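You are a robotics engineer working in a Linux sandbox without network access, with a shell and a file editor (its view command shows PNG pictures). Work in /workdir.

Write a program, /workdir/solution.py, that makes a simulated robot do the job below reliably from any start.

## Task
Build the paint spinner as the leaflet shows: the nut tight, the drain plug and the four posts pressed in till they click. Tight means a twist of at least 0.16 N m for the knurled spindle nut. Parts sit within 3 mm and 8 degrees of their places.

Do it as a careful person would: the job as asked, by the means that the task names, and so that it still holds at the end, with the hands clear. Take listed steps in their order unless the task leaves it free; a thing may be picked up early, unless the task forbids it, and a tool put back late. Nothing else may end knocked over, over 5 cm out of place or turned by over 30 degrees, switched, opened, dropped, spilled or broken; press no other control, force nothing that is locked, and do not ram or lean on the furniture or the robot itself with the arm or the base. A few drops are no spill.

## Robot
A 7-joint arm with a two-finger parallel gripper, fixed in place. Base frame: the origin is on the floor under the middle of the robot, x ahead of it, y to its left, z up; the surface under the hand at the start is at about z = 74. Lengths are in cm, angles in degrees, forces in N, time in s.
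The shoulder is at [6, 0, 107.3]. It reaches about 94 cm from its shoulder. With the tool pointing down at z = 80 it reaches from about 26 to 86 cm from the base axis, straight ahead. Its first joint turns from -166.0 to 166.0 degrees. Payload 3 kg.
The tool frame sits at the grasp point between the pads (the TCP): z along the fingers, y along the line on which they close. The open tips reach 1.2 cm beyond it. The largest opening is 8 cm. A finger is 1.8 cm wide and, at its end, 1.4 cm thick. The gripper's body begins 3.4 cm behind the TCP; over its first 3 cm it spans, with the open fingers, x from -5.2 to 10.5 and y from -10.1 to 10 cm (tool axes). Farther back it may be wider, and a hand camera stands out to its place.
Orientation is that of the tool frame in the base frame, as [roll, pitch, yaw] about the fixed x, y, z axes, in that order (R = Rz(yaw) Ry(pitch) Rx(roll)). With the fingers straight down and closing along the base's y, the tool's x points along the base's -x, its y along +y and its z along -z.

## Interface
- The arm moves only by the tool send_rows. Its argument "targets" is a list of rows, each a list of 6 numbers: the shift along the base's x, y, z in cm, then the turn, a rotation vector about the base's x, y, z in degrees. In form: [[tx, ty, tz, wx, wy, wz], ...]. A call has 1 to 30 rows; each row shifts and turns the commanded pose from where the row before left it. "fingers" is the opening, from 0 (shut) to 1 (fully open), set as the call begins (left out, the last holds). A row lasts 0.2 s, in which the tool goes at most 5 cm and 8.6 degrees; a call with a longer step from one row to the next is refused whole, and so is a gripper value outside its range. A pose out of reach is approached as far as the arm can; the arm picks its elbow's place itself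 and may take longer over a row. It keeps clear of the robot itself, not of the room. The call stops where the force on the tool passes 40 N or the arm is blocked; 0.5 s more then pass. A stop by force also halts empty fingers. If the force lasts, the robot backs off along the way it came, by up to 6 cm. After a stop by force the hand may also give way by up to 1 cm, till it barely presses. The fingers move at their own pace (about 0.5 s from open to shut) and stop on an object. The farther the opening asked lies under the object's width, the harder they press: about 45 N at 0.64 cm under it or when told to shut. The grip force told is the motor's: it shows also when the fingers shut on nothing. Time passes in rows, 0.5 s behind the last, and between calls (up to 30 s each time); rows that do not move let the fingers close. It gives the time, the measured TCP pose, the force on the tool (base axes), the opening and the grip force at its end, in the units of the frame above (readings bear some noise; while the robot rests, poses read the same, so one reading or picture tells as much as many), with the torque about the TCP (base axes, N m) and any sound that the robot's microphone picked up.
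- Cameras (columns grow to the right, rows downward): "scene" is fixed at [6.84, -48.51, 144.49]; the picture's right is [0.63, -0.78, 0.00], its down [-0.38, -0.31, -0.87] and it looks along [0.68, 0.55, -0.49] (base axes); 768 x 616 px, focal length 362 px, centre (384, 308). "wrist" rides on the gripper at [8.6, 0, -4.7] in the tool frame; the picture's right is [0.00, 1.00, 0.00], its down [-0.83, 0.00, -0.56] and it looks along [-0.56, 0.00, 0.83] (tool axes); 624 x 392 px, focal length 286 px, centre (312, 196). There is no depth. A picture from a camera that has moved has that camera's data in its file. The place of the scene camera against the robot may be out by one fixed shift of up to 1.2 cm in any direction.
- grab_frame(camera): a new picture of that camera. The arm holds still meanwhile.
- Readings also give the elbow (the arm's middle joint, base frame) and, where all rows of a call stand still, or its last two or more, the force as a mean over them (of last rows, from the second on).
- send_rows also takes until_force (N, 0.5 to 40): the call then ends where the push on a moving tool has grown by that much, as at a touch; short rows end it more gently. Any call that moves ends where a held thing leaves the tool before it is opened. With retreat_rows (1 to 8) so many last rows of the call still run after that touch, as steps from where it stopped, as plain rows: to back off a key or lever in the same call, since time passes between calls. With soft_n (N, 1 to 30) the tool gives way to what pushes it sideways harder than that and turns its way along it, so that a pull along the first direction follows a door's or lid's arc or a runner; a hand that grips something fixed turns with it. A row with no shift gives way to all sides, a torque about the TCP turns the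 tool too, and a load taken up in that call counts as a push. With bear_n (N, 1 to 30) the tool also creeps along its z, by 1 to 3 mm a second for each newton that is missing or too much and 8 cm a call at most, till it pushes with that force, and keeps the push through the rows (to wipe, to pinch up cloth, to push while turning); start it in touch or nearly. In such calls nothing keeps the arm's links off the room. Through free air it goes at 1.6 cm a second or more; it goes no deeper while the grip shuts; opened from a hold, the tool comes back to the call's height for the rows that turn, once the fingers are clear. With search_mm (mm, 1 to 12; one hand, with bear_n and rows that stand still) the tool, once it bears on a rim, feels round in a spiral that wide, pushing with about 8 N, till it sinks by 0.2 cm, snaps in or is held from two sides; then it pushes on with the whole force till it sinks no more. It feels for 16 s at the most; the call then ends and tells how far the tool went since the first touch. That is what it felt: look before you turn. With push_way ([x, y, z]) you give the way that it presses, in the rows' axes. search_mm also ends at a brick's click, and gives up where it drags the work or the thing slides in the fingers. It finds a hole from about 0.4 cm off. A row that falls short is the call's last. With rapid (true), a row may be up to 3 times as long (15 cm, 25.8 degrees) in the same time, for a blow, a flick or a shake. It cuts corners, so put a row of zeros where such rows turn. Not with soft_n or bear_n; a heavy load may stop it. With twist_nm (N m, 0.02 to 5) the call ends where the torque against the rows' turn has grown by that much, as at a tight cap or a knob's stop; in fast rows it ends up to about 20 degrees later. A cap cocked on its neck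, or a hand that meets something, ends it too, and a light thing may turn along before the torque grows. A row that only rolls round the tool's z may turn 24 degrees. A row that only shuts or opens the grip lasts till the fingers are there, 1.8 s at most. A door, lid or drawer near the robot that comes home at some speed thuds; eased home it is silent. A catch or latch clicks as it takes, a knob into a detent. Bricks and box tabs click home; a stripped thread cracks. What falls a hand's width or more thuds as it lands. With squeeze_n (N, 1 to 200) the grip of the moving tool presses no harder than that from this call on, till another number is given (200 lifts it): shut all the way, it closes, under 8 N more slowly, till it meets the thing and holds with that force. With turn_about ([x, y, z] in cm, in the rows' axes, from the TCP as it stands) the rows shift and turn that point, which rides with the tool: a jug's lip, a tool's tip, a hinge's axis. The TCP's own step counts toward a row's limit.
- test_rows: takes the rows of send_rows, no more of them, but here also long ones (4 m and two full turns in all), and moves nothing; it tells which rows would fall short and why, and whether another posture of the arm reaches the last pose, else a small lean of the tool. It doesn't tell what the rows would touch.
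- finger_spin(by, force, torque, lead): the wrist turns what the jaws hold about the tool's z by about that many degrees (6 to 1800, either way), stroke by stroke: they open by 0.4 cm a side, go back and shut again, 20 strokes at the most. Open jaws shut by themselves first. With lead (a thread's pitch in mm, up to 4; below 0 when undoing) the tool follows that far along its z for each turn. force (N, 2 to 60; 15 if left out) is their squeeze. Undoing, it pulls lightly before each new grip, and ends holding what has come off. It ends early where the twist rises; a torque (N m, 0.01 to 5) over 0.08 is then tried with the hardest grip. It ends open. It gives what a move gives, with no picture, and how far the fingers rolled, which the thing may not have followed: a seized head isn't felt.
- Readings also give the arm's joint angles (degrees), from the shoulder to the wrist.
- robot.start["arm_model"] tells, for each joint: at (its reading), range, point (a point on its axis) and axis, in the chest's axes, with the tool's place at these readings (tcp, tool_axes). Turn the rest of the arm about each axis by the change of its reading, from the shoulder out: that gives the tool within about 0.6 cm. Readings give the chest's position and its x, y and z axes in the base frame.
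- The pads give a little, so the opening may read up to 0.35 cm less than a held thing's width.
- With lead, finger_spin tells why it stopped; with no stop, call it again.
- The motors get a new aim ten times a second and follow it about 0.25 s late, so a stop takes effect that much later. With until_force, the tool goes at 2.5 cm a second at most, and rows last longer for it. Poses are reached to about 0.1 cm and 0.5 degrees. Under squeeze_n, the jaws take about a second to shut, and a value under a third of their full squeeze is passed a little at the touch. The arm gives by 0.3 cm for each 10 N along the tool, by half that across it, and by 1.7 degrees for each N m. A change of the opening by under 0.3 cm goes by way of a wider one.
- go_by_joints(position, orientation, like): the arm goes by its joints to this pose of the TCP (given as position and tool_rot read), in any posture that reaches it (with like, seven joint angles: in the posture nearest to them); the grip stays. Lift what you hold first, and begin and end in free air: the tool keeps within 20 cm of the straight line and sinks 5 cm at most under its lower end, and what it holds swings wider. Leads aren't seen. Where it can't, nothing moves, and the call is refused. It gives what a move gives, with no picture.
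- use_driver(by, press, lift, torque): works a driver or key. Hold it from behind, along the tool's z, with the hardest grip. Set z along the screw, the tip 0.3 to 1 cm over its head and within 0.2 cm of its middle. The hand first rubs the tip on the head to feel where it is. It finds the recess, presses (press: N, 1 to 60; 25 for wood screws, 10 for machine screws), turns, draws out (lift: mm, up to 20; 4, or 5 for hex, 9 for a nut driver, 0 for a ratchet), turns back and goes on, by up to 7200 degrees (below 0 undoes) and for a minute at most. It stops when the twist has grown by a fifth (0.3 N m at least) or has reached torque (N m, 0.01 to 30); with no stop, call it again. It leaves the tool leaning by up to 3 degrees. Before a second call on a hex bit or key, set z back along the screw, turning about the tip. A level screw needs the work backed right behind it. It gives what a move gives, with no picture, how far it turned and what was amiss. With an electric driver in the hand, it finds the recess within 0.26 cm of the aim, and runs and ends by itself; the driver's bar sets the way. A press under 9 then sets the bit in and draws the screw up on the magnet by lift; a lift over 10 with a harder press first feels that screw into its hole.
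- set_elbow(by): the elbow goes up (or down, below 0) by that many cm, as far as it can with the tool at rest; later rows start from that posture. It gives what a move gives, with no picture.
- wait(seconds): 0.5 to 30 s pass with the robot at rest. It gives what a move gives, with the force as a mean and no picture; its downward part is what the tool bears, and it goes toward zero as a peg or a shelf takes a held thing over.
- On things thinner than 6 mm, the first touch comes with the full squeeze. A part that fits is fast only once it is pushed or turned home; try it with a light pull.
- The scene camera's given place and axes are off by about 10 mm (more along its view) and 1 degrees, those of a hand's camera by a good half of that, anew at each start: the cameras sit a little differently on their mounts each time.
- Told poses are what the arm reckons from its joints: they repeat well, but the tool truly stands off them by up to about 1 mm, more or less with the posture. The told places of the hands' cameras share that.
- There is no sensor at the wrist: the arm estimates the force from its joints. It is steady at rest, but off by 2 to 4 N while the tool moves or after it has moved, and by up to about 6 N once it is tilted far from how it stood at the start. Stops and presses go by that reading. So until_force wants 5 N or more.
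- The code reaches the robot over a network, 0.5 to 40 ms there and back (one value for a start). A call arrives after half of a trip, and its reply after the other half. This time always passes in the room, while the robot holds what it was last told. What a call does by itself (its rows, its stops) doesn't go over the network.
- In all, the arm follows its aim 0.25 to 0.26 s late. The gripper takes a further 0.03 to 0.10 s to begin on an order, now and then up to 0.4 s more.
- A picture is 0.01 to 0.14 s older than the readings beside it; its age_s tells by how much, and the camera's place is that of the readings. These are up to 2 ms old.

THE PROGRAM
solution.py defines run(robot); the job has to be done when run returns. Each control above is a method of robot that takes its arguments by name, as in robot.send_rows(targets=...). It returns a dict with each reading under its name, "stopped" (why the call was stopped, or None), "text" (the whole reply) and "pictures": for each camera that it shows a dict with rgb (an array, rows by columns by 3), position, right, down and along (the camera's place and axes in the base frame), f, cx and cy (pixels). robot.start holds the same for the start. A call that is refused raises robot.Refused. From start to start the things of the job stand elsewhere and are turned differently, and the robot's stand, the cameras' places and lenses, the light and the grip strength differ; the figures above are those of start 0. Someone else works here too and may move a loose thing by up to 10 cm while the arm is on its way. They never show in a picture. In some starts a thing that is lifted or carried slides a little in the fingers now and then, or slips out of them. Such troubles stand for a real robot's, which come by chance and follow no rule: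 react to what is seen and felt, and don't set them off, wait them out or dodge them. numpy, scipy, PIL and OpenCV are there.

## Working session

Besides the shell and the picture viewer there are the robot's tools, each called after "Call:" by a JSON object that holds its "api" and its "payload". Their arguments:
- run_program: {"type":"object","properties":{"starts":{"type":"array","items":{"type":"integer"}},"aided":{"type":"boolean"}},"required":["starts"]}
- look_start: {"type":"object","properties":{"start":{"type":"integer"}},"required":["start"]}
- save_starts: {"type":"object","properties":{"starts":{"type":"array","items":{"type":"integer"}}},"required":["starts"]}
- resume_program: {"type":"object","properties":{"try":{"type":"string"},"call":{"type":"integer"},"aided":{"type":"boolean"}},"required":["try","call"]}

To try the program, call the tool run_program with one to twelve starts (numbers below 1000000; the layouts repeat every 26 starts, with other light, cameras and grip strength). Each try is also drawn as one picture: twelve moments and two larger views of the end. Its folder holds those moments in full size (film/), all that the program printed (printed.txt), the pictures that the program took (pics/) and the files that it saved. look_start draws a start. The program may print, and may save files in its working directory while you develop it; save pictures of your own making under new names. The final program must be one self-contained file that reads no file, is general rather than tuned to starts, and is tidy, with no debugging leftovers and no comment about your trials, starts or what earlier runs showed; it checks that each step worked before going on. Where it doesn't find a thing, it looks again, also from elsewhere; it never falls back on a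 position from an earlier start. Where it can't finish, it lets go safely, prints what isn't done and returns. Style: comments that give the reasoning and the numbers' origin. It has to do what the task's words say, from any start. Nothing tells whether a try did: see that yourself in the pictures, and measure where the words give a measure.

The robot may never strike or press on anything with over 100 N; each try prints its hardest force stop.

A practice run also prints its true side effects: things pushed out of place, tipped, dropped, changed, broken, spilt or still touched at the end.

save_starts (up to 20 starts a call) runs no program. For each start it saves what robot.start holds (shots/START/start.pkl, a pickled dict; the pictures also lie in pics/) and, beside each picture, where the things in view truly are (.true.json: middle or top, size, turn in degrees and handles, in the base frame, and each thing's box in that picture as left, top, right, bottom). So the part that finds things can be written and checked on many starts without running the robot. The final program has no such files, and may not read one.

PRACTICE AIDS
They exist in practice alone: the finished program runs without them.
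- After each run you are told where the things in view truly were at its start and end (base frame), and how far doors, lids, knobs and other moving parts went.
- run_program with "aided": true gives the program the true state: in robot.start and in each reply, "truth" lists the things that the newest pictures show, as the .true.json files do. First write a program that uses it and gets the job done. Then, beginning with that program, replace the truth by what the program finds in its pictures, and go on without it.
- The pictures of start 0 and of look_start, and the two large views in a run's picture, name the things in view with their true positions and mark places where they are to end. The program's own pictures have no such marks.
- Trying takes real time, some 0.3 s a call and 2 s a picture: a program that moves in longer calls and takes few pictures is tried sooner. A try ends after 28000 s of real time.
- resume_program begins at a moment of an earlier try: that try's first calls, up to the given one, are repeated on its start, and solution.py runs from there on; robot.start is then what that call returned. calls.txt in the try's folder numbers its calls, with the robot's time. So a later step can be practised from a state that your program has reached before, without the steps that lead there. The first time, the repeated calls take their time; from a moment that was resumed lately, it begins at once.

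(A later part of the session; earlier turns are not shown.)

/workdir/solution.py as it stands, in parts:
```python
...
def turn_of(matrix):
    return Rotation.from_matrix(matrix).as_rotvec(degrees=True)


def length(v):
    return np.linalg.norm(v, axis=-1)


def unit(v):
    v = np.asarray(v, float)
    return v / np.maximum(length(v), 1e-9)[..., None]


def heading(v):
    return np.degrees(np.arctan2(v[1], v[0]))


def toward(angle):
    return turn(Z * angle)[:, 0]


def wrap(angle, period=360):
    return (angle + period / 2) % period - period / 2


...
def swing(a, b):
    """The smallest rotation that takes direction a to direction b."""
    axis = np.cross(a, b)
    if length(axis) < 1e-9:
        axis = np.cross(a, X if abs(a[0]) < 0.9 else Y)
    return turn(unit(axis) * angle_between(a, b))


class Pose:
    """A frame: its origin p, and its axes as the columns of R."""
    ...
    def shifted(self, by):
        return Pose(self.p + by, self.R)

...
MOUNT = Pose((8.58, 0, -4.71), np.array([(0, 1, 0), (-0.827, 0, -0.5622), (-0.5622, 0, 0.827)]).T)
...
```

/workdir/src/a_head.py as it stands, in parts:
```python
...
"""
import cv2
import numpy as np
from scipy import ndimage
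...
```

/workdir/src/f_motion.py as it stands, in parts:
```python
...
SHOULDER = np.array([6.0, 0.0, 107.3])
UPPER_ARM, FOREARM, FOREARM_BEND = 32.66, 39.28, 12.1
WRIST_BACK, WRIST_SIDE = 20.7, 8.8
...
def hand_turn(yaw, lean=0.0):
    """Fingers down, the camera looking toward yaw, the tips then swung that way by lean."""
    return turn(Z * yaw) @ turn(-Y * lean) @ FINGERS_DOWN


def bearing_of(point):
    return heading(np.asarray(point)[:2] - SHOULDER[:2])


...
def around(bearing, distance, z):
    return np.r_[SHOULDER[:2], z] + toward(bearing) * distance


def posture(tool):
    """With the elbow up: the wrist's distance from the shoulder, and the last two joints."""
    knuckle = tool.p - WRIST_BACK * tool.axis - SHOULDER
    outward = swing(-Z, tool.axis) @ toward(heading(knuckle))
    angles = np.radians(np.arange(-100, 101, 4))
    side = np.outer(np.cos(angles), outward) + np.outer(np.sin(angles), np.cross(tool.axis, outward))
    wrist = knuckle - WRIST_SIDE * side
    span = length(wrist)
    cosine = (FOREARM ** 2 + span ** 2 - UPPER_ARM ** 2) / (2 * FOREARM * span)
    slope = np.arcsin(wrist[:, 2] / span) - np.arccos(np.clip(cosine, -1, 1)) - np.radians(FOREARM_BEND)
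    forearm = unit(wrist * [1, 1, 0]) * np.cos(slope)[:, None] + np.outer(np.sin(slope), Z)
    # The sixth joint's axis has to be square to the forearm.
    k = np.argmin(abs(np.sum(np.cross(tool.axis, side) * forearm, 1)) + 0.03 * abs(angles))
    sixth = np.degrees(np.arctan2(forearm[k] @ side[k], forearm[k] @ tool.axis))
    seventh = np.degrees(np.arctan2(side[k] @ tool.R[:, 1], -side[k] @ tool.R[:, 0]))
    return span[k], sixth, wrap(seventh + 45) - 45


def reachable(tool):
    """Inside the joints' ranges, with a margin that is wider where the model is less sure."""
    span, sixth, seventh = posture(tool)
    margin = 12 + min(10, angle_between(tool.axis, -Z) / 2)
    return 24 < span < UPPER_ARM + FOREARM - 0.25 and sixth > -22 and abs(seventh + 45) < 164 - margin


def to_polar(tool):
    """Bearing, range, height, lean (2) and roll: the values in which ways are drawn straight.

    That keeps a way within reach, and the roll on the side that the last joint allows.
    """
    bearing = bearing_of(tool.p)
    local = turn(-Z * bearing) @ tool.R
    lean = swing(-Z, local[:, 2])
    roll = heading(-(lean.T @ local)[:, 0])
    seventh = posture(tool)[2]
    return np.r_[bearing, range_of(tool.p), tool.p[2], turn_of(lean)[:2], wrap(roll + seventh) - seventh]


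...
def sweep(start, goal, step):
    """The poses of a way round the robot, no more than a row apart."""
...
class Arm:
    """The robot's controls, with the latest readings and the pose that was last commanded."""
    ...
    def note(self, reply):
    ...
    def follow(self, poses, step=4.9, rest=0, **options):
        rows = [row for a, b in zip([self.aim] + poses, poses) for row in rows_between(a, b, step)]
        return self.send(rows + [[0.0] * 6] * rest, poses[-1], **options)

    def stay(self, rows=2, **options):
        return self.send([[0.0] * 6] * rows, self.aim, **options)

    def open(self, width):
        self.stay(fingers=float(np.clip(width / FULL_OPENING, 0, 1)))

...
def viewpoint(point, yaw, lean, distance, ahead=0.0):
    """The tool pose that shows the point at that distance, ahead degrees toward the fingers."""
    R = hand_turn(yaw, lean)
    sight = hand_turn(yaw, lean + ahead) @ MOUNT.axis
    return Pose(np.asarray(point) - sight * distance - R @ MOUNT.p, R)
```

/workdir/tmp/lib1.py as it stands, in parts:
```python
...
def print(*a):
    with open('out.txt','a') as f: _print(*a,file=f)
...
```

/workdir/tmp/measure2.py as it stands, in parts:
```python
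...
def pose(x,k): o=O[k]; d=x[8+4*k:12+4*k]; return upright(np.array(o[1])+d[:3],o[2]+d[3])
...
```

View /workdir/runs/014_start24/film.png

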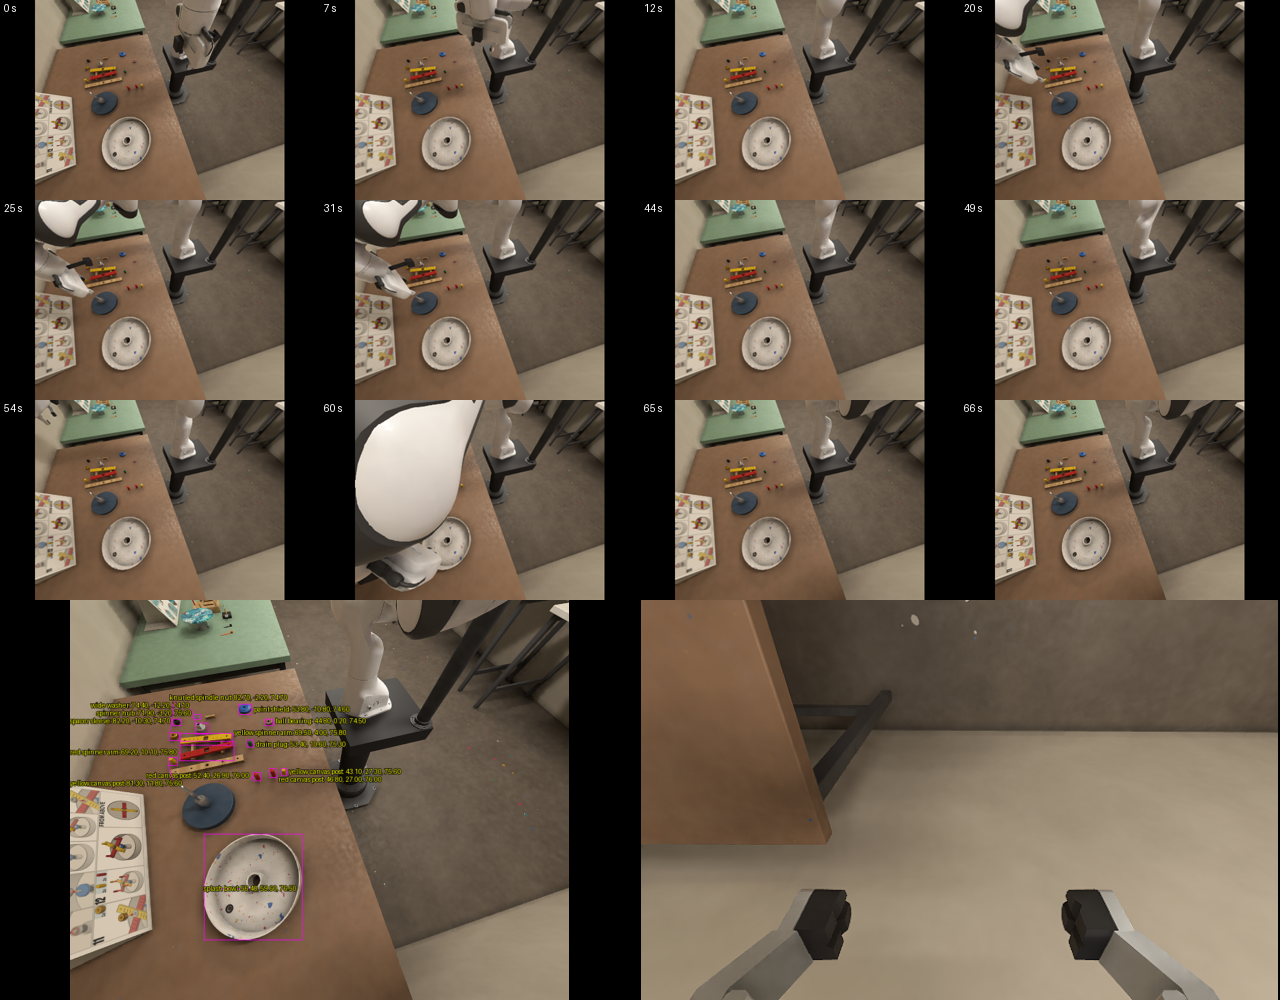

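```bash
cd /workdir && python - <<'EOF'
import re
s=open('src/f_motion.py').read()
a=s.index('def posture(tool):'); b=s.index('def to_polar')
new='''def posture(tool):
    """The seven joint angles that reach the pose with the elbow up; the fourth is 0 beyond reach."""
    knuckle = tool.p - WRIST_BACK * tool.axis - SHOULDER
    outward = swing(-Z, tool.axis) @ toward(heading(knuckle))
    angles = np.radians(np.arange(-100, 101, 2))
    side = np.outer(np.cos(angles), outward) + np.outer(np.sin(angles), np.cross(tool.axis, outward))
    wrist = knuckle - WRIST_SIDE * side
    span = length(wrist)
    rise = np.arcsin(wrist[:, 2] / span)
    corner = [np.arccos(np.clip((a * a + span ** 2 - b * b) / (2 * a * span), -1, 1))
              for a, b in ((UPPER_ARM, FOREARM), (FOREARM, UPPER_ARM))]
    upper = rise + corner[0] + np.radians(UPPER_ARM_BEND)
    lower = rise - corner[1] - np.radians(FOREARM_BEND)
    level = unit(wrist * [1, 1, 0])
    forearm = level * np.cos(lower)[:, None] + np.outer(np.sin(lower), Z)
    # The sixth joint's axis has to be square to the forearm.
    hinge = np.cross(tool.axis, side)
    k = np.argmin(abs(np.sum(hinge * forearm, 1)) + 0.03 * abs(angles))
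    across = np.cross(level[k], Z)
    joints = np.degrees([
        np.arctan2(level[k, 1], level[k, 0]), np.pi / 2 - upper[k], 0,
        (upper[k] - lower[k]) * (span[k] < UPPER_ARM + FOREARM - 0.25),
        np.arctan2(np.cross(across, hinge[k]) @ forearm[k], across @ hinge[k]),
        np.arctan2(forearm[k] @ side[k], forearm[k] @ tool.axis),
        np.arctan2(side[k] @ tool.R[:, 1], -side[k] @ tool.R[:, 0])])
    joints[6] = wrap(joints[6] + 45) - 45
    return joints


def reachable(tool):
    """Whether the pose lies well inside the ranges of the joints that limit work on the table."""
    j = posture(tool)
    return j[1] < 97 and 10 < j[3] < 166 and j[5] > -22 and -195 < j[6] < 105


'''
s=s[:a]+new+s[b:]
s=s.replace("seventh = posture(tool)[2]","seventh = posture(tool)[6]")
s=s.replace("UPPER_ARM, FOREARM, FOREARM_BEND = 32.66, 39.28, 12.1","UPPER_ARM, UPPER_ARM_BEND, FOREARM, FOREARM_BEND = 32.66, 14.6, 39.28, 12.1")
open('src/f_motion.py','w').write(s)
EOF
cat > tmp/probe_main.py <<'EOF'
def run(robot):
    arm=Arm(robot); out=open('out.txt','w')
    def say(*a): print(*a,file=out,flush=True)
    say(np.round(posture(arm.pose),1),arm.reply['joint angles'])
    def jump(P):
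        try:
            arm.note(robot.go_by_joints(position=P.p.tolist(),orientation=Rotation.from_matrix(P.R).as_euler('xyz',degrees=True).tolist(),like=posture(P).tolist())); arm.aim=P
        except robot.Refused as e: say('REFUSED',e)
        say('J',np.round(P.p-arm.pose.p,2),np.round(turn_of(P.R@arm.pose.R.T),1),np.round(posture(P)),arm.reply['joint angles'],arm.reply['clock'],arm.stopped)
    def go(P,**k):
        ok=arm.follow(sweep(arm.aim,P,4.5),rest=1,**k)
        say(ok,np.round(P.p-arm.pose.p,2),np.round(turn_of(P.R@arm.pose.R.T),1),np.round(posture(P)),arm.reply['joint angles'],arm.reply['clock'])
    def at(b,r,h,lean,yaw=0):
        R=hand_turn(b+yaw,lean); return Pose(around(b,r,74+h)-R@MOUNT.p,R)
    for b in (110,50,-10,-70):
        go(at(b,27,33,0)); jump(arm.aim)
    say(arm.reply['text'])
    for b in (-20,20,50,90): jump(at(b,62,26,-12)); go(arm.aim.shifted(-Z))
    jump(at(0,40,26,0,90)); jump(at(0,40,26,0,190)); jump(at(0,40,26,0,-100)); jump(at(0,40,26,0,190))
    jump(at(0,50,30,30,90));jump(at(0,50,30,30,-90)); jump(at(0,50,30,45,0)); jump(at(0,50,36,45,170)); jump(at(0,50,30,-45,40))
    jump(at(100,30,30,0,0)); jump(at(-70,30,30,0,0))
EOF
cat src/[a-f]_*.py tmp/probe_main.py > solution.py
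```

```text
(no output)
```

Call:
{"api": "run_program", "payload": {"starts": [24], "aided": true}}

```text
start 24: the program ran to its end; ended at 80 s after 27 calls; force stops 0; side effects: none; picture: runs/015_start24/film.png
truly, at the start (base frame, cm): splash bowl middle [56.4, 59.6, 76.5], turned 120.0 degrees; spacer sleeve middle [82.2, -10.3, 74.7], turned 91.0 degrees; ball bearing middle [44.8, 0.2, 74.5], turned -149.0 degrees; paint shield middle [53.8, -10.8, 74.6], turned 157.0 degrees; spinner hub middle [71.9, -3.2, 75.6], turned -103.0 degrees; wide washer middle [74.4, -12.2, 74.1], turned -109.0 degrees; red spinner arm middle [69.2, 10.1, 75.8], turned 3.0 degrees; yellow spinner arm middle [69.5, 4.0, 75.8], turned -8.0 degrees; drain plug middle [53.4, 10.6, 75.3], turned -143.0 degrees; red canvas post middle [46.8, 27.0, 76.0], turned 128.0 degrees; red canvas post middle [52.4, 26.9, 76.0], turned -16.0 degrees; yellow canvas post middle [43.1, 27.3, 75.6], turned -83.0 degrees; yellow canvas post middle [81.3, 11.8, 75.6], turned 67.0 degrees; knurled spindle nut middle [82.7, -2.2, 74.7], turned -53.0 degrees
truly, at the end (base frame, cm): splash bowl middle [56.4, 59.6, 76.5], turned 120.0 degrees; spacer sleeve middle [82.2, -10.3, 74.7], turned 91.0 degrees; ball bearing middle [44.8, 0.2, 74.5], turned -149.0 degrees; paint shield middle [53.8, -10.8, 74.6], turned 157.0 degrees; spinner hub middle [71.9, -3.2, 75.6], turned -103.0 degrees; wide washer middle [74.4, -12.2, 74.1], turned -109.0 degrees; red spinner arm middle [69.2, 10.1, 75.8], turned 3.0 degrees; yellow spinner arm middle [69.5, 4.0, 75.8], turned -8.0 degrees; drain plug middle [53.4, 10.6, 75.3], turned -143.0 degrees; red canvas post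 middle [46.8, 27.0, 76.0], turned 128.0 degrees; red canvas post middle [52.4, 26.9, 76.0], turned -16.0 degrees; yellow canvas post middle [43.1, 27.3, 75.6], turned -83.0 degrees; yellow canvas post middle [81.3, 11.8, 75.6], turned 67.0 degrees; knurled spindle nut middle [82.7, -2.2, 74.7], turned -53.0 degrees
```

```bash
cd /workdir && cat runs/015_start24/out.txt | cut -c1-400
```

```text
[ 66.8 -21.2   0.  148.6   0.   52.6  66.9] [65.4, -21.2, 1.3, 148.7, 0.6, 52.5, 66.3]
True [ 0.03 -0.02  0.09] [-0.   0.1 -0.1] [110. -31.   0. 157.   0.  54.   0.] [114.8, -31.1, -4.8, 156.7, -3.2, 54.3, 2.5] 4.2
REFUSED it found no way there; nothing moved
J [ 0.03 -0.02  0.09] [-0.   0.1 -0.1] [110. -31.   0. 157.  -0.  54.   0.] [114.8, -31.1, -4.8, 156.7, -3.2, 54.3, 2.5] 4.2 
True [-0.02  0.09  0.06] [-0.1  0.1 -0.1] [ 50. -31.   0. 157.   0.  54.   0.] [77.0, -34.6, -27.0, 156.3, -18.1, 56.5, 14.2] 6.8
J [ 0.   -0.01  0.  ] [-0.   0.1 -0.2] [ 50. -31.   0. 157.   0.  54.   0.] [49.0, -31.2, 1.1, 156.7, 0.6, 54.4, -0.7] 8.3 
True [0.06 0.05 0.  ] [-0.1 -0.2 -0.1] [-10. -31.   0. 157.  -0.  54.   0.] [10.7, -33.0, -21.0, 156.3, -13.4, 55.9, 10.5] 10.9
J [0.01 0.01 0.02] [ 0.   0.2 -0.1] [-10. -31.   0. 157.   0.  54.   0.] [-9.9, -31.2, -0.2, 156.9, -0.1, 54.1, -0.1] 12.2 
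True [-0.01 -0.04 -0.02] [-0.2  0.  -0.1] [-70. -31.   0. 157.  -0.  54.   0.] [-47.6, -33.4, -22.4, 156.2, -14.5, 56.1, 11.6] 14.7
J [-0.01 -0.04  0.  ] [ 0.4 -0.1 -0.1] [-70. -31.   0. 157.   0.  54.   0.] [-68.8, -31.3, -1.1, 156.9, -0.9, 54.2, 0.7] 16.1 
clock: 16.1
position: [18.18, -33.39, 102.29]
tool_rot: [-179.8, 0.3, 110.1]
force: [0.1, -1.2, 1.1]
torque: [0.13, 0.14, 0.12]
grip_width: 8.0
finger_force: 0.2
joint angles: [-68.8, -31.3, -1.1, 156.9, -0.9, 54.2, 0.7]
elbow: [2.52, 8.7, 138.61]
chest position: [0.02, -0.01, 107.31]
chest axes: [[1.0, 0.0, 0.0], [0.0, 1.0, 0.0], [0.0, 0.0, 1.0]]
J [-0.04 -0.01  0.01] [ 0.2 -0.1  0.1] [-20.  41.   0.  75.  -0.  75.   0.] [-19.9, 41.5, 0.0, 75.2, -0.2, 75.3, 0.3] 19.2 
True [ 0.05 -0.03 -0.04] [0.2 0.  0.2] [-20.  42.   0.  76.  -0.  74.   0.] [-20.0, 41.8, 0.0, 76.0, -0.2, 74.1, 0.3] 20.2
J [ 0.01 -0.05  0.04] [ 0.1  0.1 -0. ] [20. 41.  0. 75.  0. 75.  0.] [19.7, 41.4, 0.5, 75.4, -0.4, 75.1, 0.2] 22.2 
True [-0.03 -0.04 -0.05] [-0.   0.1 -0. ] [20. 42.  0. 76.  0. 74.  0.] [19.6, 42.0, 0.6, 75.7, -0.4, 74.2, 0.2] 23.1
J [ 0.1  -0.12  0.03] [ 0.2 -0.1 -0. ] [50. 41.  0. 75.  0. 75.  0.] [49.3, 41.6, 1.2, 74.9, -0.9, 75.7, 0.6] 24.8 
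True [ 0.02 -0.01 -0.07] [ 0.2 -0.1  0.1] [50. 42.  0. 76.  0. 74.  0.] [49.1, 42.2, 1.2, 75.4, -0.9, 74.7, 0.6] 25.8
J [0.13 0.03 0.01] [0.  0.1 0.2] [90. 41.  0. 75.  0. 75.  0.] [89.7, 41.3, 0.6, 75.4, -0.4, 75.3, 0.5] 27.6 
True [ 0.   -0.03 -0.06] [-0.  -0.1  0.3] [90. 42.  0. 76.  0. 74.  0.] [89.5, 42.1, 0.7, 75.5, -0.4, 74.4, 0.5] 28.6
J [-0.04  0.06  0.01] [ 0.1 -0.3  0. ] [ 12. -13.   0. 153.  -0.  40. -78.] [12.1, -12.7, -0.1, 152.3, -0.1, 40.7, -77.8] 31.6 
J [0.05 0.   0.  ] [0.1 0.2 0. ] [  -3.  -31.    0.  168.    0.   43. -193.] [-0.5, -31.4, -2.6, 168.7, -2.0, 42.6, -191.3] 35.0 
J [-0.05  0.05 -0.03] [-0.1 -0.2  0.3] [-12. -15.   0. 155.  -0.  40.  88.] [-14.9, -15.4, 2.6, 155.0, 1.2, 40.6, 87.0] 42.3 
J [ 0.03  0.02 -0.01] [0.  0.  0.2] [  -3.  -31.    0.  168.    0.   43. -193.] [0.2, -31.3, -3.5, 168.5, -2.7, 42.8, -190.6] 49.6 
J [ 0.   -0.02  0.03] [ 0.1  0.  -0. ] [   3.   -4.    0.  130.   36.   58. -109.] [1.5, -4.4, 1.0, 130.5, 36.0, 58.1, -108.0] 52.3 
J [ 0.01 -0.01 -0.01] [-0.  -0.1  0.2] [ -3.  -4.   0. 130. -36.  58. 109.] [-10.4, -4.4, 7.8, 130.4, -35.3, 58.1, 107.9] 58.0 
J [-0.01 -0.05  0.03] [ 0.1 -0.1 -0. ] [  0.  -1.   0. 141.   0.  -5.   0.] [-1.2, -1.5, 1.1, 141.1, -0.8, -4.6, 0.6] 61.3 
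J [-0.01 -0.02  0.03] [ 0.1 -0.   0.1] [  -1.    3.    0.  106.    7.  115. -171.] [-1.1, 3.1, -0.3, 106.2, 6.8, 115.2, -170.9] 66.0 
J [ 0.03  0.03 -0.01] [ 0.1 -0.1 -0.2] [ 10.  28.   0.  99. -21.  94. -24.] [10.8, 27.6, -0.7, 99.5, -20.5, 93.6, -23.7] 70.2 
J [ 0.03  0.   -0.02] [ 0. -0. -0.] [100. -22.   0. 154.  -0.  48.   0.] [97.0, -22.0, 3.2, 154.2, 1.6, 47.8, -1.1] 73.4 
J [ 0.07 -0.    0.02] [-0.2 -0.1  0.1] [-70. -22.   0. 154.   0.  48.   0.] [-70.7, -22.0, 0.6, 154.2, 0.4, 48.0, -0.3] 80.3 
```

```bash
cd /workdir
python - <<'EOF'
s=open('src/f_motion.py').read()
s=s.replace('''    def stay(self''','''    def square_up(self):
        """Rows let the elbow drift sideways, which would end at a joint's limit: bring it back up."""
        if abs(self.reply["joint angles"][2]) > 12:
            angles = Rotation.from_matrix(self.aim.R).as_euler("xyz", degrees=True)
            with contextlib.suppress(self.robot.Refused):
                self.note(self.robot.go_by_joints(position=self.aim.p.tolist(), orientation=angles.tolist(),
                                                  like=posture(self.aim).tolist()))

    def stay(self''')
open('src/f_motion.py','w').write(s)
s=open('src/a_head.py').read()
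s=s.replace("import cv2\n","import contextlib\n\nimport cv2\n")
open('src/a_head.py','w').write(s)
EOF
cat > tmp/collect_main.py <<'EOF'
import json
def run(robot):
    arm=Arm(robot); log=[]; T={}; out=open('out.txt','w')
    def truth(o):
        for t in o.get('truth',[]): T[(t['name'],tuple(np.round(t['centre'][:2])) if 'post' in t['name'] else 0)]=t
    truth(robot.start)
    def go(P,**k):
        poses=sweep(arm.aim,P,4.5)
        for i in range(0,len(poses),8):
            ok=arm.follow(poses[i:i+8],rest=int(i+8>=len(poses)),**k)
            if arm.aim.p[2]>91: arm.square_up()
        print(ok,np.round(P.p-arm.pose.p,2),np.round(turn_of(P.R@arm.pose.R.T),1),np.round(posture(P)),arm.reply['joint angles'],arm.stopped,file=out,flush=True)
    def snap(tag):
        o=robot.grab_frame(camera='wrist'); c=o['pictures']['wrist']; truth(o)
        log.append(dict(tag=tag,opening=arm.opening,truth=o['truth'],force=arm.reply['finger_force'],position=list(map(float,c['position']))))
    def ring(bs,r,h,lean,w,tag):
        for b in bs:
            R=hand_turn(b,lean); go(Pose(around(b,r,74+h)-R@MOUNT.p,R),fingers=w); snap(tag)
    bs=list(np.arange(-60,91,30))
    if bearing_of(arm.pose.p)>20: bs=bs[::-1]
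    ring(bs,27,33,0,0,'r1')
    B=[bearing_of(t['centre']) for t in T.values()]
    lo,hi=min(B)-6,max(B)+3; n=int((hi-lo)/20)+2
    b2=np.linspace(lo,hi,n)
    if bs[-1]>0: b2=b2[::-1]
    ring(b2,64,26,-12,1,'r2')
    ring(((b2[1:]+b2[:-1])/2)[::-1],45,26,-12,1,'r3')
    foot=[q for q in T.values() if 'foot' in q['name']][0]
    P=np.array(foot['centre']); b=bearing_of(P)
    for y,leans in ((0,(0,)),(-45,(-20,-10,0)),(-90,(10,0)),(45,(15,)),(90,(-20,-10,0)),(140,(-20,-30))):
        for lean in leans:
            V=viewpoint([*P[:2],83],b+y,lean,22)
            if reachable(V): go(V,fingers=1); snap('foot'); break
    for t in sorted(T.values(),key=lambda t:-bearing_of(t['centre'])):
        n=t['name']; P=np.array(t['centre']); b=bearing_of(P)
        if n=='leaflet' or 'bowl' in n or 'foot' in n: continue
        if not(t['tilt']>0 or 'washer' in n or (int(P[0]*10)%6==0)): continue
        for y in (-50,50):
            d=22 if 'arm' in n else 17
            for lean in (-10,0,10,20):
                V=viewpoint(P,b+y,lean,d)
                if reachable(V): break
            else:
                V=viewpoint(P,b+y*.5,10,d+3)
            if length(V.p[:2]-foot['centre'][:2])<15 or V.p[2]<81: V.p[2]=max(V.p[2],87 if length(V.p[:2]-foot['centre'][:2])>8 else 91)
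            if y<0 or length(P[:2]-foot['centre'][:2])<18: go(Pose([*arm.aim.p[:2],93],arm.aim.R)); go(Pose([*V.p[:2],93],V.R))
            go(V,fingers=1); snap(n)
    json.dump(log,open('log.json','w'))
EOF
cat src/[a-f]_*.py tmp/collect_main.py > solution.py; df -h /workdir | tail -1; du -sh runs/013_start24
```

```text
/dev/vda        252G  1.7G   80G   3% /
13M	runs/013_start24
```

Call:
{"api": "run_program", "payload": {"starts": [0,1,2,3,4,5,7,10,11,13,16,18], "aided": true}}

```text
start 0: the program ran to its end; ended at 92 s after 78 calls; force stops 0; side effects: none; picture: runs/016_start0/film.png
truly, at the start (base frame, cm): splash bowl middle [69.7, 63.0, 76.5], turned -144.0 degrees; spacer sleeve middle [58.0, 23.6, 74.7], turned 122.0 degrees; ball bearing middle [55.4, 18.6, 74.5], turned 81.0 degrees; paint shield middle [73.5, -22.7, 74.6], turned -83.0 degrees; spinner hub middle [49.0, 9.8, 75.6], turned -113.0 degrees; wide washer middle [83.7, -2.4, 74.1], turned -55.0 degrees; red spinner arm middle [77.0, 9.7, 75.8], turned 1.0 degrees; yellow spinner arm middle [76.5, 4.6, 75.8], turned -2.0 degrees; drain plug middle [83.7, -9.0, 75.3], turned -135.0 degrees; red canvas post middle [65.0, -11.0, 76.0], turned -34.0 degrees; red canvas post middle [87.6, 33.9, 76.0], turned 36.0 degrees; yellow canvas post middle [88.5, 15.4, 75.6], turned 41.0 degrees; yellow canvas post middle [82.4, 14.0, 75.6], turned 73.0 degrees; knurled spindle nut middle [65.5, -1.1, 74.7], turned -122.0 degrees; cast spinner foot middle [74.0, 33.0, 81.4], turned -90.0 degrees
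truly, at the end (base frame, cm): spacer sleeve middle [58.0, 23.6, 74.7], turned 122.0 degrees; ball bearing middle [55.4, 18.6, 74.5], turned 81.0 degrees; paint shield middle [73.5, -22.7, 74.6], turned -83.0 degrees; spinner hub middle [49.0, 9.8, 75.6], turned -113.0 degrees; wide washer middle [83.7, -2.4, 74.1], turned -55.0 degrees; red spinner arm middle [77.0, 9.7, 75.8], turned 1.0 degrees; yellow spinner arm middle [76.5, 4.6, 75.8], turned -2.0 degrees; drain plug middle [83.7, -9.0, 75.3], turned -135.0 degrees; red canvas post middle [65.0, -11.0, 76.0], turned -34.0 degrees; yellow canvas post middle [88.5, 15.4, 75.6], turned 41.0 degrees; yellow canvas post middle [82.4, 14.0, 75.6], turned 73.0 degrees; knurled spindle nut middle [65.5, -1.1, 74.7], turned -122.0 degrees; leaflet middle [104.7, 24.5, 87.3], turned -91.0 degrees; cast spinner foot middle [74.0, 33.0, 81.4], turned -90.0 degrees

start 1: the program ran to its end; ended at 116 s after 99 calls; force stops 0; side effects: none; picture: runs/016_start1/film.png
truly, at the start (base frame, cm): splash bowl middle [11.8, 80.3, 76.5], turned -48.0 degrees; spacer sleeve middle [70.0, 36.5, 74.7], turned 96.0 degrees; ball bearing middle [51.8, 51.0, 74.5], turned -146.0 degrees; paint shield middle [66.0, 15.2, 74.6], turned -123.0 degrees; spinner hub middle [47.8, 29.3, 75.6], turned 146.0 degrees; wide washer middle [66.3, 25.9, 74.1], turned -49.0 degrees; red spinner arm middle [58.4, 43.2, 75.8], turned 46.0 degrees; yellow spinner arm middle [65.6, 43.0, 75.8], turned 44.0 degrees; drain plug middle [35.7, 34.2, 75.3], turned 90.0 degrees; red canvas post middle [23.2, 65.7, 76.0], turned -134.0 degrees; red canvas post middle [57.1, 47.3, 74.7], turned -123.0 degrees; yellow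 canvas post middle [29.9, 63.9, 75.6], turned -99.0 degrees; yellow canvas post middle [85.6, 34.4, 75.6], turned 23.0 degrees; knurled spindle nut middle [56.0, 14.6, 74.7], turned 121.0 degrees
truly, at the end (base frame, cm): splash bowl middle [11.8, 80.3, 76.5], turned -48.0 degrees; ball bearing middle [51.8, 51.0, 74.5], turned -146.0 degrees; paint shield middle [66.0, 15.2, 74.6], turned -123.0 degrees; spinner hub middle [47.8, 29.3, 75.6], turned 146.0 degrees; wide washer middle [66.3, 25.9, 74.1], turned -49.0 degrees; red spinner arm middle [58.4, 43.2, 75.8], turned 46.0 degrees; yellow spinner arm middle [65.6, 43.0, 75.8], turned 44.0 degrees; drain plug middle [35.7, 34.2, 75.3], turned 90.0 degrees; red canvas post middle [23.2, 65.7, 76.0], turned -134.0 degrees; red canvas post middle [57.1, 47.3, 74.7], turned -123.0 degrees; yellow canvas post middle [29.9, 63.9, 75.6], turned -99.0 degrees; knurled spindle nut middle [56.0, 14.6, 74.7], turned 121.0 degrees

start 2: the program ran to its end; ended at 120 s after 101 calls; force stops 0; side effects: none; picture: runs/016_start2/film.png
truly, at the start (base frame, cm): splash bowl middle [70.5, 52.8, 76.5], turned 58.0 degrees; spacer sleeve middle [39.2, -5.5, 74.7], turned 20.0 degrees; ball bearing middle [52.1, -28.8, 74.5], turned 89.0 degrees; paint shield middle [85.4, -20.0, 74.6], turned 43.0 degrees; spinner hub middle [70.4, -38.8, 75.6], turned -89.0 degrees; wide washer middle [76.4, -22.3, 74.1], turned -98.0 degrees; red spinner arm middle [71.3, -6.0, 75.8], turned -3.0 degrees; yellow spinner arm middle [68.6, -13.4, 75.5], turned 6.0 degrees; drain plug middle [59.7, -1.0, 75.3], turned -29.0 degrees; red canvas post middle [54.9, 15.0, 76.0], turned 138.0 degrees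; red canvas post middle [43.0, 0.1, 76.0], turned 61.0 degrees; yellow canvas post middle [41.5, 9.0, 75.6], turned -77.0 degrees; yellow canvas post middle [54.8, 1.6, 74.7], turned -86.0 degrees; knurled spindle nut middle [62.4, -22.5, 74.7], turned -84.0 degrees; cast spinner foot middle [69.0, 18.0, 81.4], turned -90.0 degrees
truly, at the end (base frame, cm): splash bowl middle [70.5, 52.8, 76.5], turned 58.0 degrees; spacer sleeve middle [39.2, -5.5, 74.7], turned 20.0 degrees; ball bearing middle [52.1, -28.8, 74.5], turned 89.0 degrees; paint shield middle [85.4, -20.0, 74.6], turned 43.0 degrees; spinner hub middle [70.4, -38.8, 75.6], turned -89.0 degrees; wide washer middle [76.4, -22.3, 74.1], turned -98.0 degrees; red spinner arm middle [71.3, -6.0, 75.8], turned -3.0 degrees; yellow spinner arm middle [68.6, -13.4, 75.5], turned 6.0 degrees; drain plug middle [59.7, -1.0, 75.3], turned -29.0 degrees; red canvas post middle [54.9, 15.0, 76.0], turned 138.0 degrees; red canvas post middle [43.0, 0.1, 76.0], turned 61.0 degrees; yellow canvas post middle [41.5, 9.0, 75.6], turned -77.0 degrees; yellow canvas post middle [54.8, 1.6, 74.7], turned -86.0 degrees; knurled spindle nut middle [62.4, -22.5, 74.7], turned -84.0 degrees; cast spinner foot middle [69.0, 18.0, 81.4], turned -90.0 degrees

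start 3: the program ran to its end; ended at 113 s after 95 calls; force stops 0; side effects: none; picture: runs/016_start3/film.png
truly, at the start (base frame, cm): splash bowl middle [61.9, 51.6, 76.5], turned -82.0 degrees; spacer sleeve middle [39.0, -4.5, 74.7], turned 175.0 degrees; ball bearing middle [44.3, -20.6, 74.5], turned -81.0 degrees; paint shield middle [76.9, -31.5, 74.6], turned 166.0 degrees; spinner hub middle [44.8, -1.8, 75.6], turned 96.0 degrees; wide washer middle [79.3, -23.3, 74.1], turned -107.0 degrees; red spinner arm middle [71.2, -4.5, 75.8], turned 9.0 degrees; yellow spinner arm middle [74.1, -11.7, 75.8], turned 5.0 degrees; drain plug middle [85.8, -0.7, 75.3], turned -111.0 degrees; red canvas post middle [73.4, -22.2, 76.0], turned 102.0 degrees; red canvas post middle [82.3, 9.4, 76.0], turned 6.0 degrees; yellow canvas post middle [53.3, 30.1, 75.6], turned -81.0 degrees; yellow canvas post middle [93.3, -15.0, 75.6], turned -96.0 degrees; knurled spindle nut middle [63.4, -17.7, 74.7], turned -9.0 degrees
truly, at the end (base frame, cm): splash bowl middle [61.9, 51.6, 76.5], turned -82.0 degrees; spacer sleeve middle [39.0, -4.5, 74.7], turned 175.0 degrees; ball bearing middle [44.3, -20.6, 74.5], turned -81.0 degrees; paint shield middle [76.9, -31.5, 74.6], turned 166.0 degrees; spinner hub middle [44.8, -1.8, 75.6], turned 96.0 degrees; wide washer middle [79.3, -23.3, 74.1], turned -107.0 degrees; red spinner arm middle [71.2, -4.5, 75.8], turned 9.0 degrees; yellow spinner arm middle [74.1, -11.7, 75.8], turned 5.0 degrees; drain plug middle [85.8, -0.7, 75.3], turned -111.0 degrees; red canvas post middle [73.4, -22.2, 76.0], turned 102.0 degrees; red canvas post middle [82.3, 9.4, 76.0], turned 6.0 degrees; yellow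 canvas post middle [53.3, 30.1, 75.6], turned -81.0 degrees; yellow canvas post middle [93.3, -15.0, 75.6], turned -96.0 degrees; knurled spindle nut middle [63.4, -17.7, 74.7], turned -9.0 degrees; cast spinner foot middle [69.0, 18.0, 81.4], turned -90.0 degrees

start 4: the program ran to its end; ended at 95 s after 80 calls; force stops 0; side effects: none; picture: runs/016_start4/film.png
truly, at the start (base frame, cm): splash bowl middle [69.2, 46.0, 76.5], turned -10.0 degrees; spacer sleeve middle [49.0, 13.2, 74.7], turned -162.0 degrees; ball bearing middle [78.2, -25.7, 74.5], turned -106.0 degrees; paint shield middle [91.7, -12.5, 74.6], turned -85.0 degrees; spinner hub middle [52.4, -6.5, 75.6], turned 40.0 degrees; wide washer middle [60.7, -28.4, 74.1], turned -119.0 degrees; red spinner arm middle [70.5, -4.5, 75.8], turned 6.0 degrees; yellow spinner arm middle [71.0, -13.8, 75.2], turned 0.0 degrees; drain plug middle [80.1, -20.8, 75.3], turned -67.0 degrees; red canvas post middle [42.3, -12.2, 76.0], turned 173.0 degrees; red canvas post middle [82.5, 20.2, 76.0], turned -73.0 degrees; yellow canvas post middle [65.7, 5.0, 75.6], turned -6.0 degrees; yellow canvas post middle [85.4, 7.8, 75.6], turned -177.0 degrees; knurled spindle nut middle [60.4, 4.4, 74.7], turned -99.0 degrees
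truly, at the end (base frame, cm): splash bowl middle [69.2, 46.0, 76.5], turned -10.0 degrees; spacer sleeve middle [49.0, 13.2, 74.7], turned -162.0 degrees; ball bearing middle [78.2, -25.7, 74.5], turned -106.0 degrees; paint shield middle [91.7, -12.5, 74.6], turned -85.0 degrees; spinner hub middle [52.4, -6.5, 75.6], turned 40.0 degrees; wide washer middle [60.7, -28.4, 74.1], turned -119.0 degrees; red spinner arm middle [70.5, -4.5, 75.8], turned 6.0 degrees; yellow spinner arm middle [71.0, -13.8, 75.2], turned 0.0 degrees; red canvas post middle [42.3, -12.2, 76.0], turned 173.0 degrees; red canvas post middle [82.5, 20.2, 76.0], turned -73.0 degrees; yellow canvas post middle [65.7, 5.0, 75.6], turned -6.0 degrees; yellow canvas post middle [85.4, 7.8, 75.6], turned -177.0 degrees; knurled spindle nut middle [60.4, 4.4, 74.7], turned -99.0 degrees

start 5: the program ran to its end; ended at 115 s after 91 calls; force stops 0; side effects: none; picture: runs/016_start5/film.png
truly, at the start (base frame, cm): splash bowl middle [73.8, -0.6, 76.5], turned 130.0 degrees; spacer sleeve middle [31.3, -60.0, 74.7], turned 42.0 degrees; ball bearing middle [33.6, -47.5, 74.5], turned -47.0 degrees; paint shield middle [32.8, -78.1, 74.6], turned 26.0 degrees; spinner hub middle [53.2, -19.4, 75.6], turned 105.0 degrees; wide washer middle [28.6, -64.0, 74.7], turned -128.0 degrees; red spinner arm middle [45.5, -51.0, 75.8], turned -46.0 degrees; yellow spinner arm middle [39.8, -59.4, 75.1], turned -45.0 degrees; drain plug middle [69.3, -48.4, 75.3], turned -123.0 degrees; red canvas post middle [41.7, -28.6, 76.0], turned 107.0 degrees; red canvas post middle [76.4, -38.0, 76.0], turned -69.0 degrees; yellow canvas post middle [51.9, -63.3, 75.6], turned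 79.0 degrees; yellow canvas post middle [47.7, -72.0, 75.6], turned -4.0 degrees; knurled spindle nut middle [64.4, -51.6, 74.7], turned 6.0 degrees; cast spinner foot middle [61.5, -36.1, 81.4], turned -135.0 degrees
truly, at the end (base frame, cm): splash bowl middle [73.8, -0.6, 76.5], turned 130.0 degrees; spacer sleeve middle [31.3, -60.0, 74.7], turned 42.0 degrees; ball bearing middle [33.6, -47.5, 74.5], turned -47.0 degrees; paint shield middle [32.8, -78.1, 74.6], turned 26.0 degrees; wide washer middle [28.6, -64.0, 74.7], turned -128.0 degrees; red spinner arm middle [45.5, -51.0, 75.8], turned -46.0 degrees; yellow spinner arm middle [39.8, -59.4, 75.1], turned -45.0 degrees; red canvas post middle [76.4, -38.0, 76.0], turned -69.0 degrees

start 7: the program ran to its end; ended at 89 s after 76 calls; force stops 0; side effects: none; picture: runs/016_start7/film.png
truly, at the start (base frame, cm): splash bowl middle [62.0, 58.0, 76.5], turned 50.0 degrees; spacer sleeve middle [48.9, -5.6, 74.7], turned -33.0 degrees; ball bearing middle [50.3, 7.4, 74.5], turned 142.0 degrees; paint shield middle [57.1, -25.2, 74.6], turned 161.0 degrees; spinner hub middle [61.6, 15.9, 75.6], turned 113.0 degrees; wide washer middle [69.6, -13.7, 75.0], turned -69.0 degrees; red spinner arm middle [70.1, 5.3, 75.8], turned 1.0 degrees; yellow spinner arm middle [69.5, -0.8, 75.8], turned 0.0 degrees; drain plug middle [52.0, 21.8, 75.3], turned -11.0 degrees; red canvas post middle [76.9, -12.5, 76.0], turned 14.0 degrees; red canvas post middle [91.4, -6.2, 76.0], turned 150.0 degrees; yellow canvas post middle [47.2, 27.2, 75.6], turned -52.0 degrees; yellow canvas post middle [82.0, 15.9, 75.6], turned -122.0 degrees; knurled spindle nut middle [68.2,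 -7.7, 74.7], turned 151.0 degrees
truly, at the end (base frame, cm): splash bowl middle [62.0, 58.0, 76.5], turned 50.0 degrees; spacer sleeve middle [48.9, -5.6, 74.7], turned -33.0 degrees; ball bearing middle [50.3, 7.4, 74.5], turned 142.0 degrees; paint shield middle [57.1, -25.2, 74.6], turned 161.0 degrees; spinner hub middle [61.6, 15.9, 75.6], turned 113.0 degrees; wide washer middle [69.6, -13.7, 75.0], turned -69.0 degrees; red spinner arm middle [70.1, 5.3, 75.8], turned 1.0 degrees; yellow spinner arm middle [69.5, -0.8, 75.8], turned 0.0 degrees; drain plug middle [52.0, 21.8, 75.3], turned -11.0 degrees; red canvas post middle [76.9, -12.5, 76.0], turned 14.0 degrees; red canvas post middle [91.4, -6.2, 76.0], turned 150.0 degrees; yellow canvas post middle [47.2, 27.2, 75.6], turned -52.0 degrees; yellow canvas post middle [82.0, 15.9, 75.6], turned -122.0 degrees; knurled spindle nut middle [68.2, -7.7, 74.7], turned 151.0 degrees; leaflet middle [97.5, 19.4, 87.3], turned -86.0 degrees; cast spinner foot middle [69.0, 28.0, 81.4], turned -90.0 degrees

start 10: the program ran to its end; ended at 141 s after 112 calls; force stops 0; side effects: none; picture: runs/016_start10/film.png
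truly, at the start (base frame, cm): splash bowl middle [56.9, 62.6, 76.5], turned -5.0 degrees; spacer sleeve middle [92.4, 1.2, 74.7], turned -152.0 degrees; ball bearing middle [60.2, -19.9, 74.5], turned 89.0 degrees; paint shield middle [84.8, -7.4, 74.6], turned -36.0 degrees; spinner hub middle [71.4, -2.2, 75.6], turned 57.0 degrees; wide washer middle [77.2, -4.5, 74.1], turned -96.0 degrees; red spinner arm middle [79.4, 10.3, 75.4], turned -3.0 degrees; yellow spinner arm middle [70.3, 4.3, 75.8], turned 5.0 degrees; drain plug middle [56.6, -14.2, 75.3], turned 52.0 degrees; red canvas post middle [80.8, 19.0, 76.0], turned 113.0 degrees; red canvas post middle [72.5, 45.6, 76.0], turned 142.0 degrees; yellow canvas post middle [58.0, 44.2, 75.6], turned -8.0 degrees; yellow canvas post middle [49.0, 0.8, 75.6], turned 18.0 degrees; knurled spindle nut middle [75.6, -9.6, 74.7], turned 24.0 degrees
truly, at the end (base frame, cm): splash bowl middle [56.9, 62.6, 76.5], turned -5.0 degrees; spacer sleeve middle [92.4, 1.2, 74.7], turned -152.0 degrees; ball bearing middle [60.2, -19.9, 74.5], turned 89.0 degrees; paint shield middle [84.8, -7.4, 74.6], turned -36.0 degrees; spinner hub middle [71.4, -2.2, 75.6], turned 57.0 degrees; wide washer middle [77.2, -4.5, 74.1], turned -96.0 degrees; red spinner arm middle [79.4, 10.3, 75.4], turned -3.0 degrees; yellow spinner arm middle [70.3, 4.3, 75.8], turned 5.0 degrees; drain plug middle [56.6, -14.2, 75.3], turned 52.0 degrees; red canvas post middle [80.8, 19.0, 76.0], turned 113.0 degrees; red canvas post middle [72.5, 45.6, 76.0], turned 142.0 degrees; yellow canvas post middle [58.0, 44.2, 75.6], turned -8.0 degrees; yellow canvas post middle [49.0, 0.8, 75.6], turned 18.0 degrees; knurled spindle nut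 middle [75.6, -9.6, 74.7], turned 24.0 degrees; cast spinner foot middle [69.0, 33.0, 81.4], turned -90.0 degrees

start 11: the program ran to its end; ended at 142 s after 116 calls; force stops 0; side effects: none; picture: runs/016_start11/film.png
truly, at the start (base frame, cm): splash bowl middle [69.3, 51.7, 76.5], turned -99.0 degrees; spacer sleeve middle [47.8, -16.7, 74.7], turned 145.0 degrees; ball bearing middle [89.5, -14.2, 74.5], turned 124.0 degrees; paint shield middle [81.7, -11.8, 74.6], turned -156.0 degrees; spinner hub middle [75.0, -26.0, 75.6], turned -88.0 degrees; wide washer middle [73.9, -8.2, 74.1], turned -83.0 degrees; red spinner arm middle [76.2, 5.1, 75.8], turned 4.0 degrees; yellow spinner arm middle [74.5, -0.2, 75.8], turned -1.0 degrees; drain plug middle [50.8, 26.3, 75.3], turned 147.0 degrees; red canvas post middle [62.8, 35.5, 76.0], turned -1.0 degrees; red canvas post middle [61.2, 16.6, 76.0], turned -169.0 degrees; yellow canvas post middle [64.2, 8.4, 74.7], turned 0.0 degrees; yellow canvas post middle [62.2, -13.4, 75.6], turned 151.0 degrees; knurled spindle nut middle [55.2, -3.6, 74.7], turned 80.0 degrees; cast spinner foot middle [74.0, 28.0, 81.4], turned -90.0 degrees
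truly, at the end (base frame, cm): splash bowl middle [69.3, 51.7, 76.5], turned -99.0 degrees; spacer sleeve middle [47.8, -16.7, 74.7], turned 145.0 degrees; ball bearing middle [89.5, -14.2, 74.5], turned 124.0 degrees; paint shield middle [81.7, -11.8, 74.6], turned -156.0 degrees; spinner hub middle [70.2, -18.6, 75.6], turned -88.0 degrees; wide washer middle [73.9, -8.2, 74.1], turned -83.0 degrees; red spinner arm middle [76.2, 5.1, 75.8], turned 4.0 degrees; yellow spinner arm middle [74.5, -0.2, 75.8], turned -1.0 degrees; drain plug middle [50.8, 26.3, 75.3], turned 147.0 degrees; red canvas post middle [62.8, 35.5, 76.0], turned -1.0 degrees; red canvas post middle [61.2, 16.6, 76.0], turned -169.0 degrees; yellow canvas post middle [64.2, 8.4, 74.7], turned 0.0 degrees; yellow canvas post middle [62.2, -13.4, 75.6], turned 151.0 degrees; knurled spindle nut middle [55.2, -3.6, 74.7], turned 80.0 degrees

start 13: the program ran to its end; ended at 101 s after 84 calls; force stops 0; side effects: none; picture: runs/016_start13/film.png
truly, at the start (base frame, cm): splash bowl middle [17.6, 77.4, 76.5], turned 109.0 degrees; spacer sleeve middle [67.5, 48.0, 74.7], turned 57.0 degrees; ball bearing middle [60.9, 20.9, 74.5], turned -22.0 degrees; paint shield middle [78.6, 18.1, 74.6], turned 167.0 degrees; spinner hub middle [31.5, 38.5, 75.6], turned -92.0 degrees; wide washer middle [78.0, 32.6, 74.1], turned -63.0 degrees; red spinner arm middle [60.9, 48.3, 75.8], turned 49.0 degrees; yellow spinner arm middle [72.2, 44.3, 74.4], turned 38.0 degrees; drain plug middle [71.0, 51.8, 75.3], turned 44.0 degrees; red canvas post middle [64.9, 26.5, 76.0], turned 162.0 degrees; red canvas post middle [52.5, 53.4, 76.0], turned 55.0 degrees; yellow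 canvas post middle [55.5, 27.1, 75.6], turned 38.0 degrees; yellow canvas post middle [72.1, 36.0, 75.6], turned -177.0 degrees; knurled spindle nut middle [54.1, 32.5, 74.7], turned -79.0 degrees
truly, at the end (base frame, cm): splash bowl middle [17.6, 77.4, 76.5], turned 109.0 degrees; spacer sleeve middle [67.5, 48.0, 74.7], turned 57.0 degrees; ball bearing middle [60.9, 20.9, 74.5], turned -22.0 degrees; paint shield middle [78.6, 18.1, 74.6], turned 167.0 degrees; spinner hub middle [31.5, 38.5, 75.6], turned -92.0 degrees; wide washer middle [78.0, 32.6, 74.1], turned -63.0 degrees; red spinner arm middle [60.9, 48.3, 75.8], turned 49.0 degrees; yellow spinner arm middle [72.2, 44.3, 74.4], turned 38.0 degrees; drain plug middle [71.0, 51.8, 75.3], turned 44.0 degrees; red canvas post middle [64.9, 26.5, 76.0], turned 162.0 degrees; red canvas post middle [52.5, 53.4, 76.0], turned 55.0 degrees; yellow canvas post middle [55.5, 27.1, 75.6], turned 38.0 degrees; yellow canvas post middle [72.1, 36.0, 75.6], turned -177.0 degrees; knurled spindle nut middle [54.1, 32.5, 74.7], turned -79.0 degrees

start 16: the program ran to its end; ended at 120 s after 101 calls; force stops 0; side effects: none; picture: runs/016_start16/film.png
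truly, at the start (base frame, cm): splash bowl middle [79.0, -12.0, 76.5], turned -56.0 degrees; spacer sleeve middle [48.4, -27.6, 74.7], turned 65.0 degrees; ball bearing middle [42.2, -67.3, 74.5], turned 171.0 degrees; paint shield middle [31.3, -42.2, 74.6], turned -35.0 degrees; spinner hub middle [67.7, -49.0, 75.6], turned -171.0 degrees; red spinner arm middle [44.3, -52.0, 75.8], turned -42.0 degrees; yellow spinner arm middle [41.5, -56.8, 75.8], turned -45.0 degrees; drain plug middle [22.9, -61.3, 75.3], turned 134.0 degrees; red canvas post middle [49.0, -51.6, 75.3], turned -27.0 degrees; red canvas post middle [45.6, -23.2, 76.0], turned -77.0 degrees; yellow canvas post middle [49.6, -32.4, 75.6], turned -171.0 degrees; yellow canvas post middle [55.9, -61.1, 75.6], turned -61.0 degrees; knurled spindle nut middle [36.6, -71.5, 74.7], turned 95.0 degrees; cast spinner foot middle [61.5, -36.1, 81.4], turned -135.0 degrees
truly, at the end (base frame, cm): splash bowl middle [79.0, -12.0, 76.5], turned -56.0 degrees; spacer sleeve middle [48.4, -27.6, 74.7], turned 65.0 degrees; ball bearing middle [42.2, -67.3, 74.5], turned 171.0 degrees; paint shield middle [31.3, -42.2, 74.6], turned -35.0 degrees; spinner hub middle [67.7, -49.0, 75.6], turned -171.0 degrees; wide washer middle [26.3, -56.2, 74.1], turned -144.0 degrees; red spinner arm middle [44.3, -52.0, 75.8], turned -42.0 degrees; yellow spinner arm middle [41.5, -56.8, 75.8], turned -45.0 degrees; drain plug middle [22.9, -61.3, 75.3], turned 134.0 degrees; red canvas post middle [49.0, -51.6, 75.3], turned -27.0 degrees; red canvas post middle [45.6, -23.2, 76.0], turned -77.0 degrees; yellow canvas post middle [49.6, -32.4, 75.6], turned -171.0 degrees; knurled spindle nut middle [36.6,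 -71.5, 74.7], turned 95.0 degrees; cast spinner foot middle [61.5, -36.1, 81.4], turned -135.0 degrees

start 18: the program ran to its end; ended at 97 s after 81 calls; force stops 0; side effects: none; picture: runs/016_start18/film.png
truly, at the start (base frame, cm): splash bowl middle [62.7, 45.8, 76.5], turned 147.0 degrees; spacer sleeve middle [81.7, -3.2, 74.7], turned -138.0 degrees; ball bearing middle [72.1, -38.7, 74.5], turned -151.0 degrees; paint shield middle [55.1, -10.9, 74.6], turned 168.0 degrees; spinner hub middle [49.0, 17.4, 75.6], turned 28.0 degrees; wide washer middle [78.7, -24.8, 74.1], turned -110.0 degrees; red spinner arm middle [67.0, -4.1, 75.8], turned 3.0 degrees; yellow spinner arm middle [71.0, -11.4, 75.8], turned 4.0 degrees; drain plug middle [55.3, 21.8, 75.3], turned -132.0 degrees; red canvas post middle [80.6, -17.8, 76.0], turned 152.0 degrees; red canvas post middle [75.6, 5.0, 74.7], turned -179.0 degrees; yellow canvas post middle [55.9, 4.9, 75.6], turned 148.0 degrees; yellow canvas post middle [86.6, 7.9, 75.6], turned 80.0 degrees; knurled spindle nut middle [61.9, 4.3, 74.7], turned -42.0 degrees; cast spinner foot middle [69.0, 18.0, 81.4], turned -90.0 degrees
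truly, at the end (base frame, cm): splash bowl middle [62.7, 45.8, 76.5], turned 147.0 degrees; spacer sleeve middle [81.7, -3.2, 74.7], turned -138.0 degrees; ball bearing middle [72.1, -38.7, 74.5], turned -151.0 degrees; paint shield middle [55.1, -10.9, 74.6], turned 168.0 degrees; spinner hub middle [49.0, 17.4, 75.6], turned 28.0 degrees; wide washer middle [78.7, -24.8, 74.1], turned -110.0 degrees; red spinner arm middle [67.0, -4.1, 75.8], turned 3.0 degrees; yellow spinner arm middle [71.0, -11.4, 75.8], turned 4.0 degrees; drain plug middle [55.3, 21.8, 75.3], turned -132.0 degrees; red canvas post middle [80.6, -17.8, 76.0], turned 152.0 degrees; red canvas post middle [75.6, 5.0, 74.7], turned -179.0 degrees; yellow canvas post middle [55.9, 4.9, 75.6], turned 148.0 degrees; yellow canvas post middle [86.6, 7.9, 75.6], turned 80.0 degrees; knurled spindle nut middle [61.9, 4.3, 74.7], turned -42.0 degrees; leaflet middle [99.7, 8.8, 87.3], turned -90.0 degrees; cast spinner foot middle [69.0, 18.0, 81.4], turned -90.0 degrees
```

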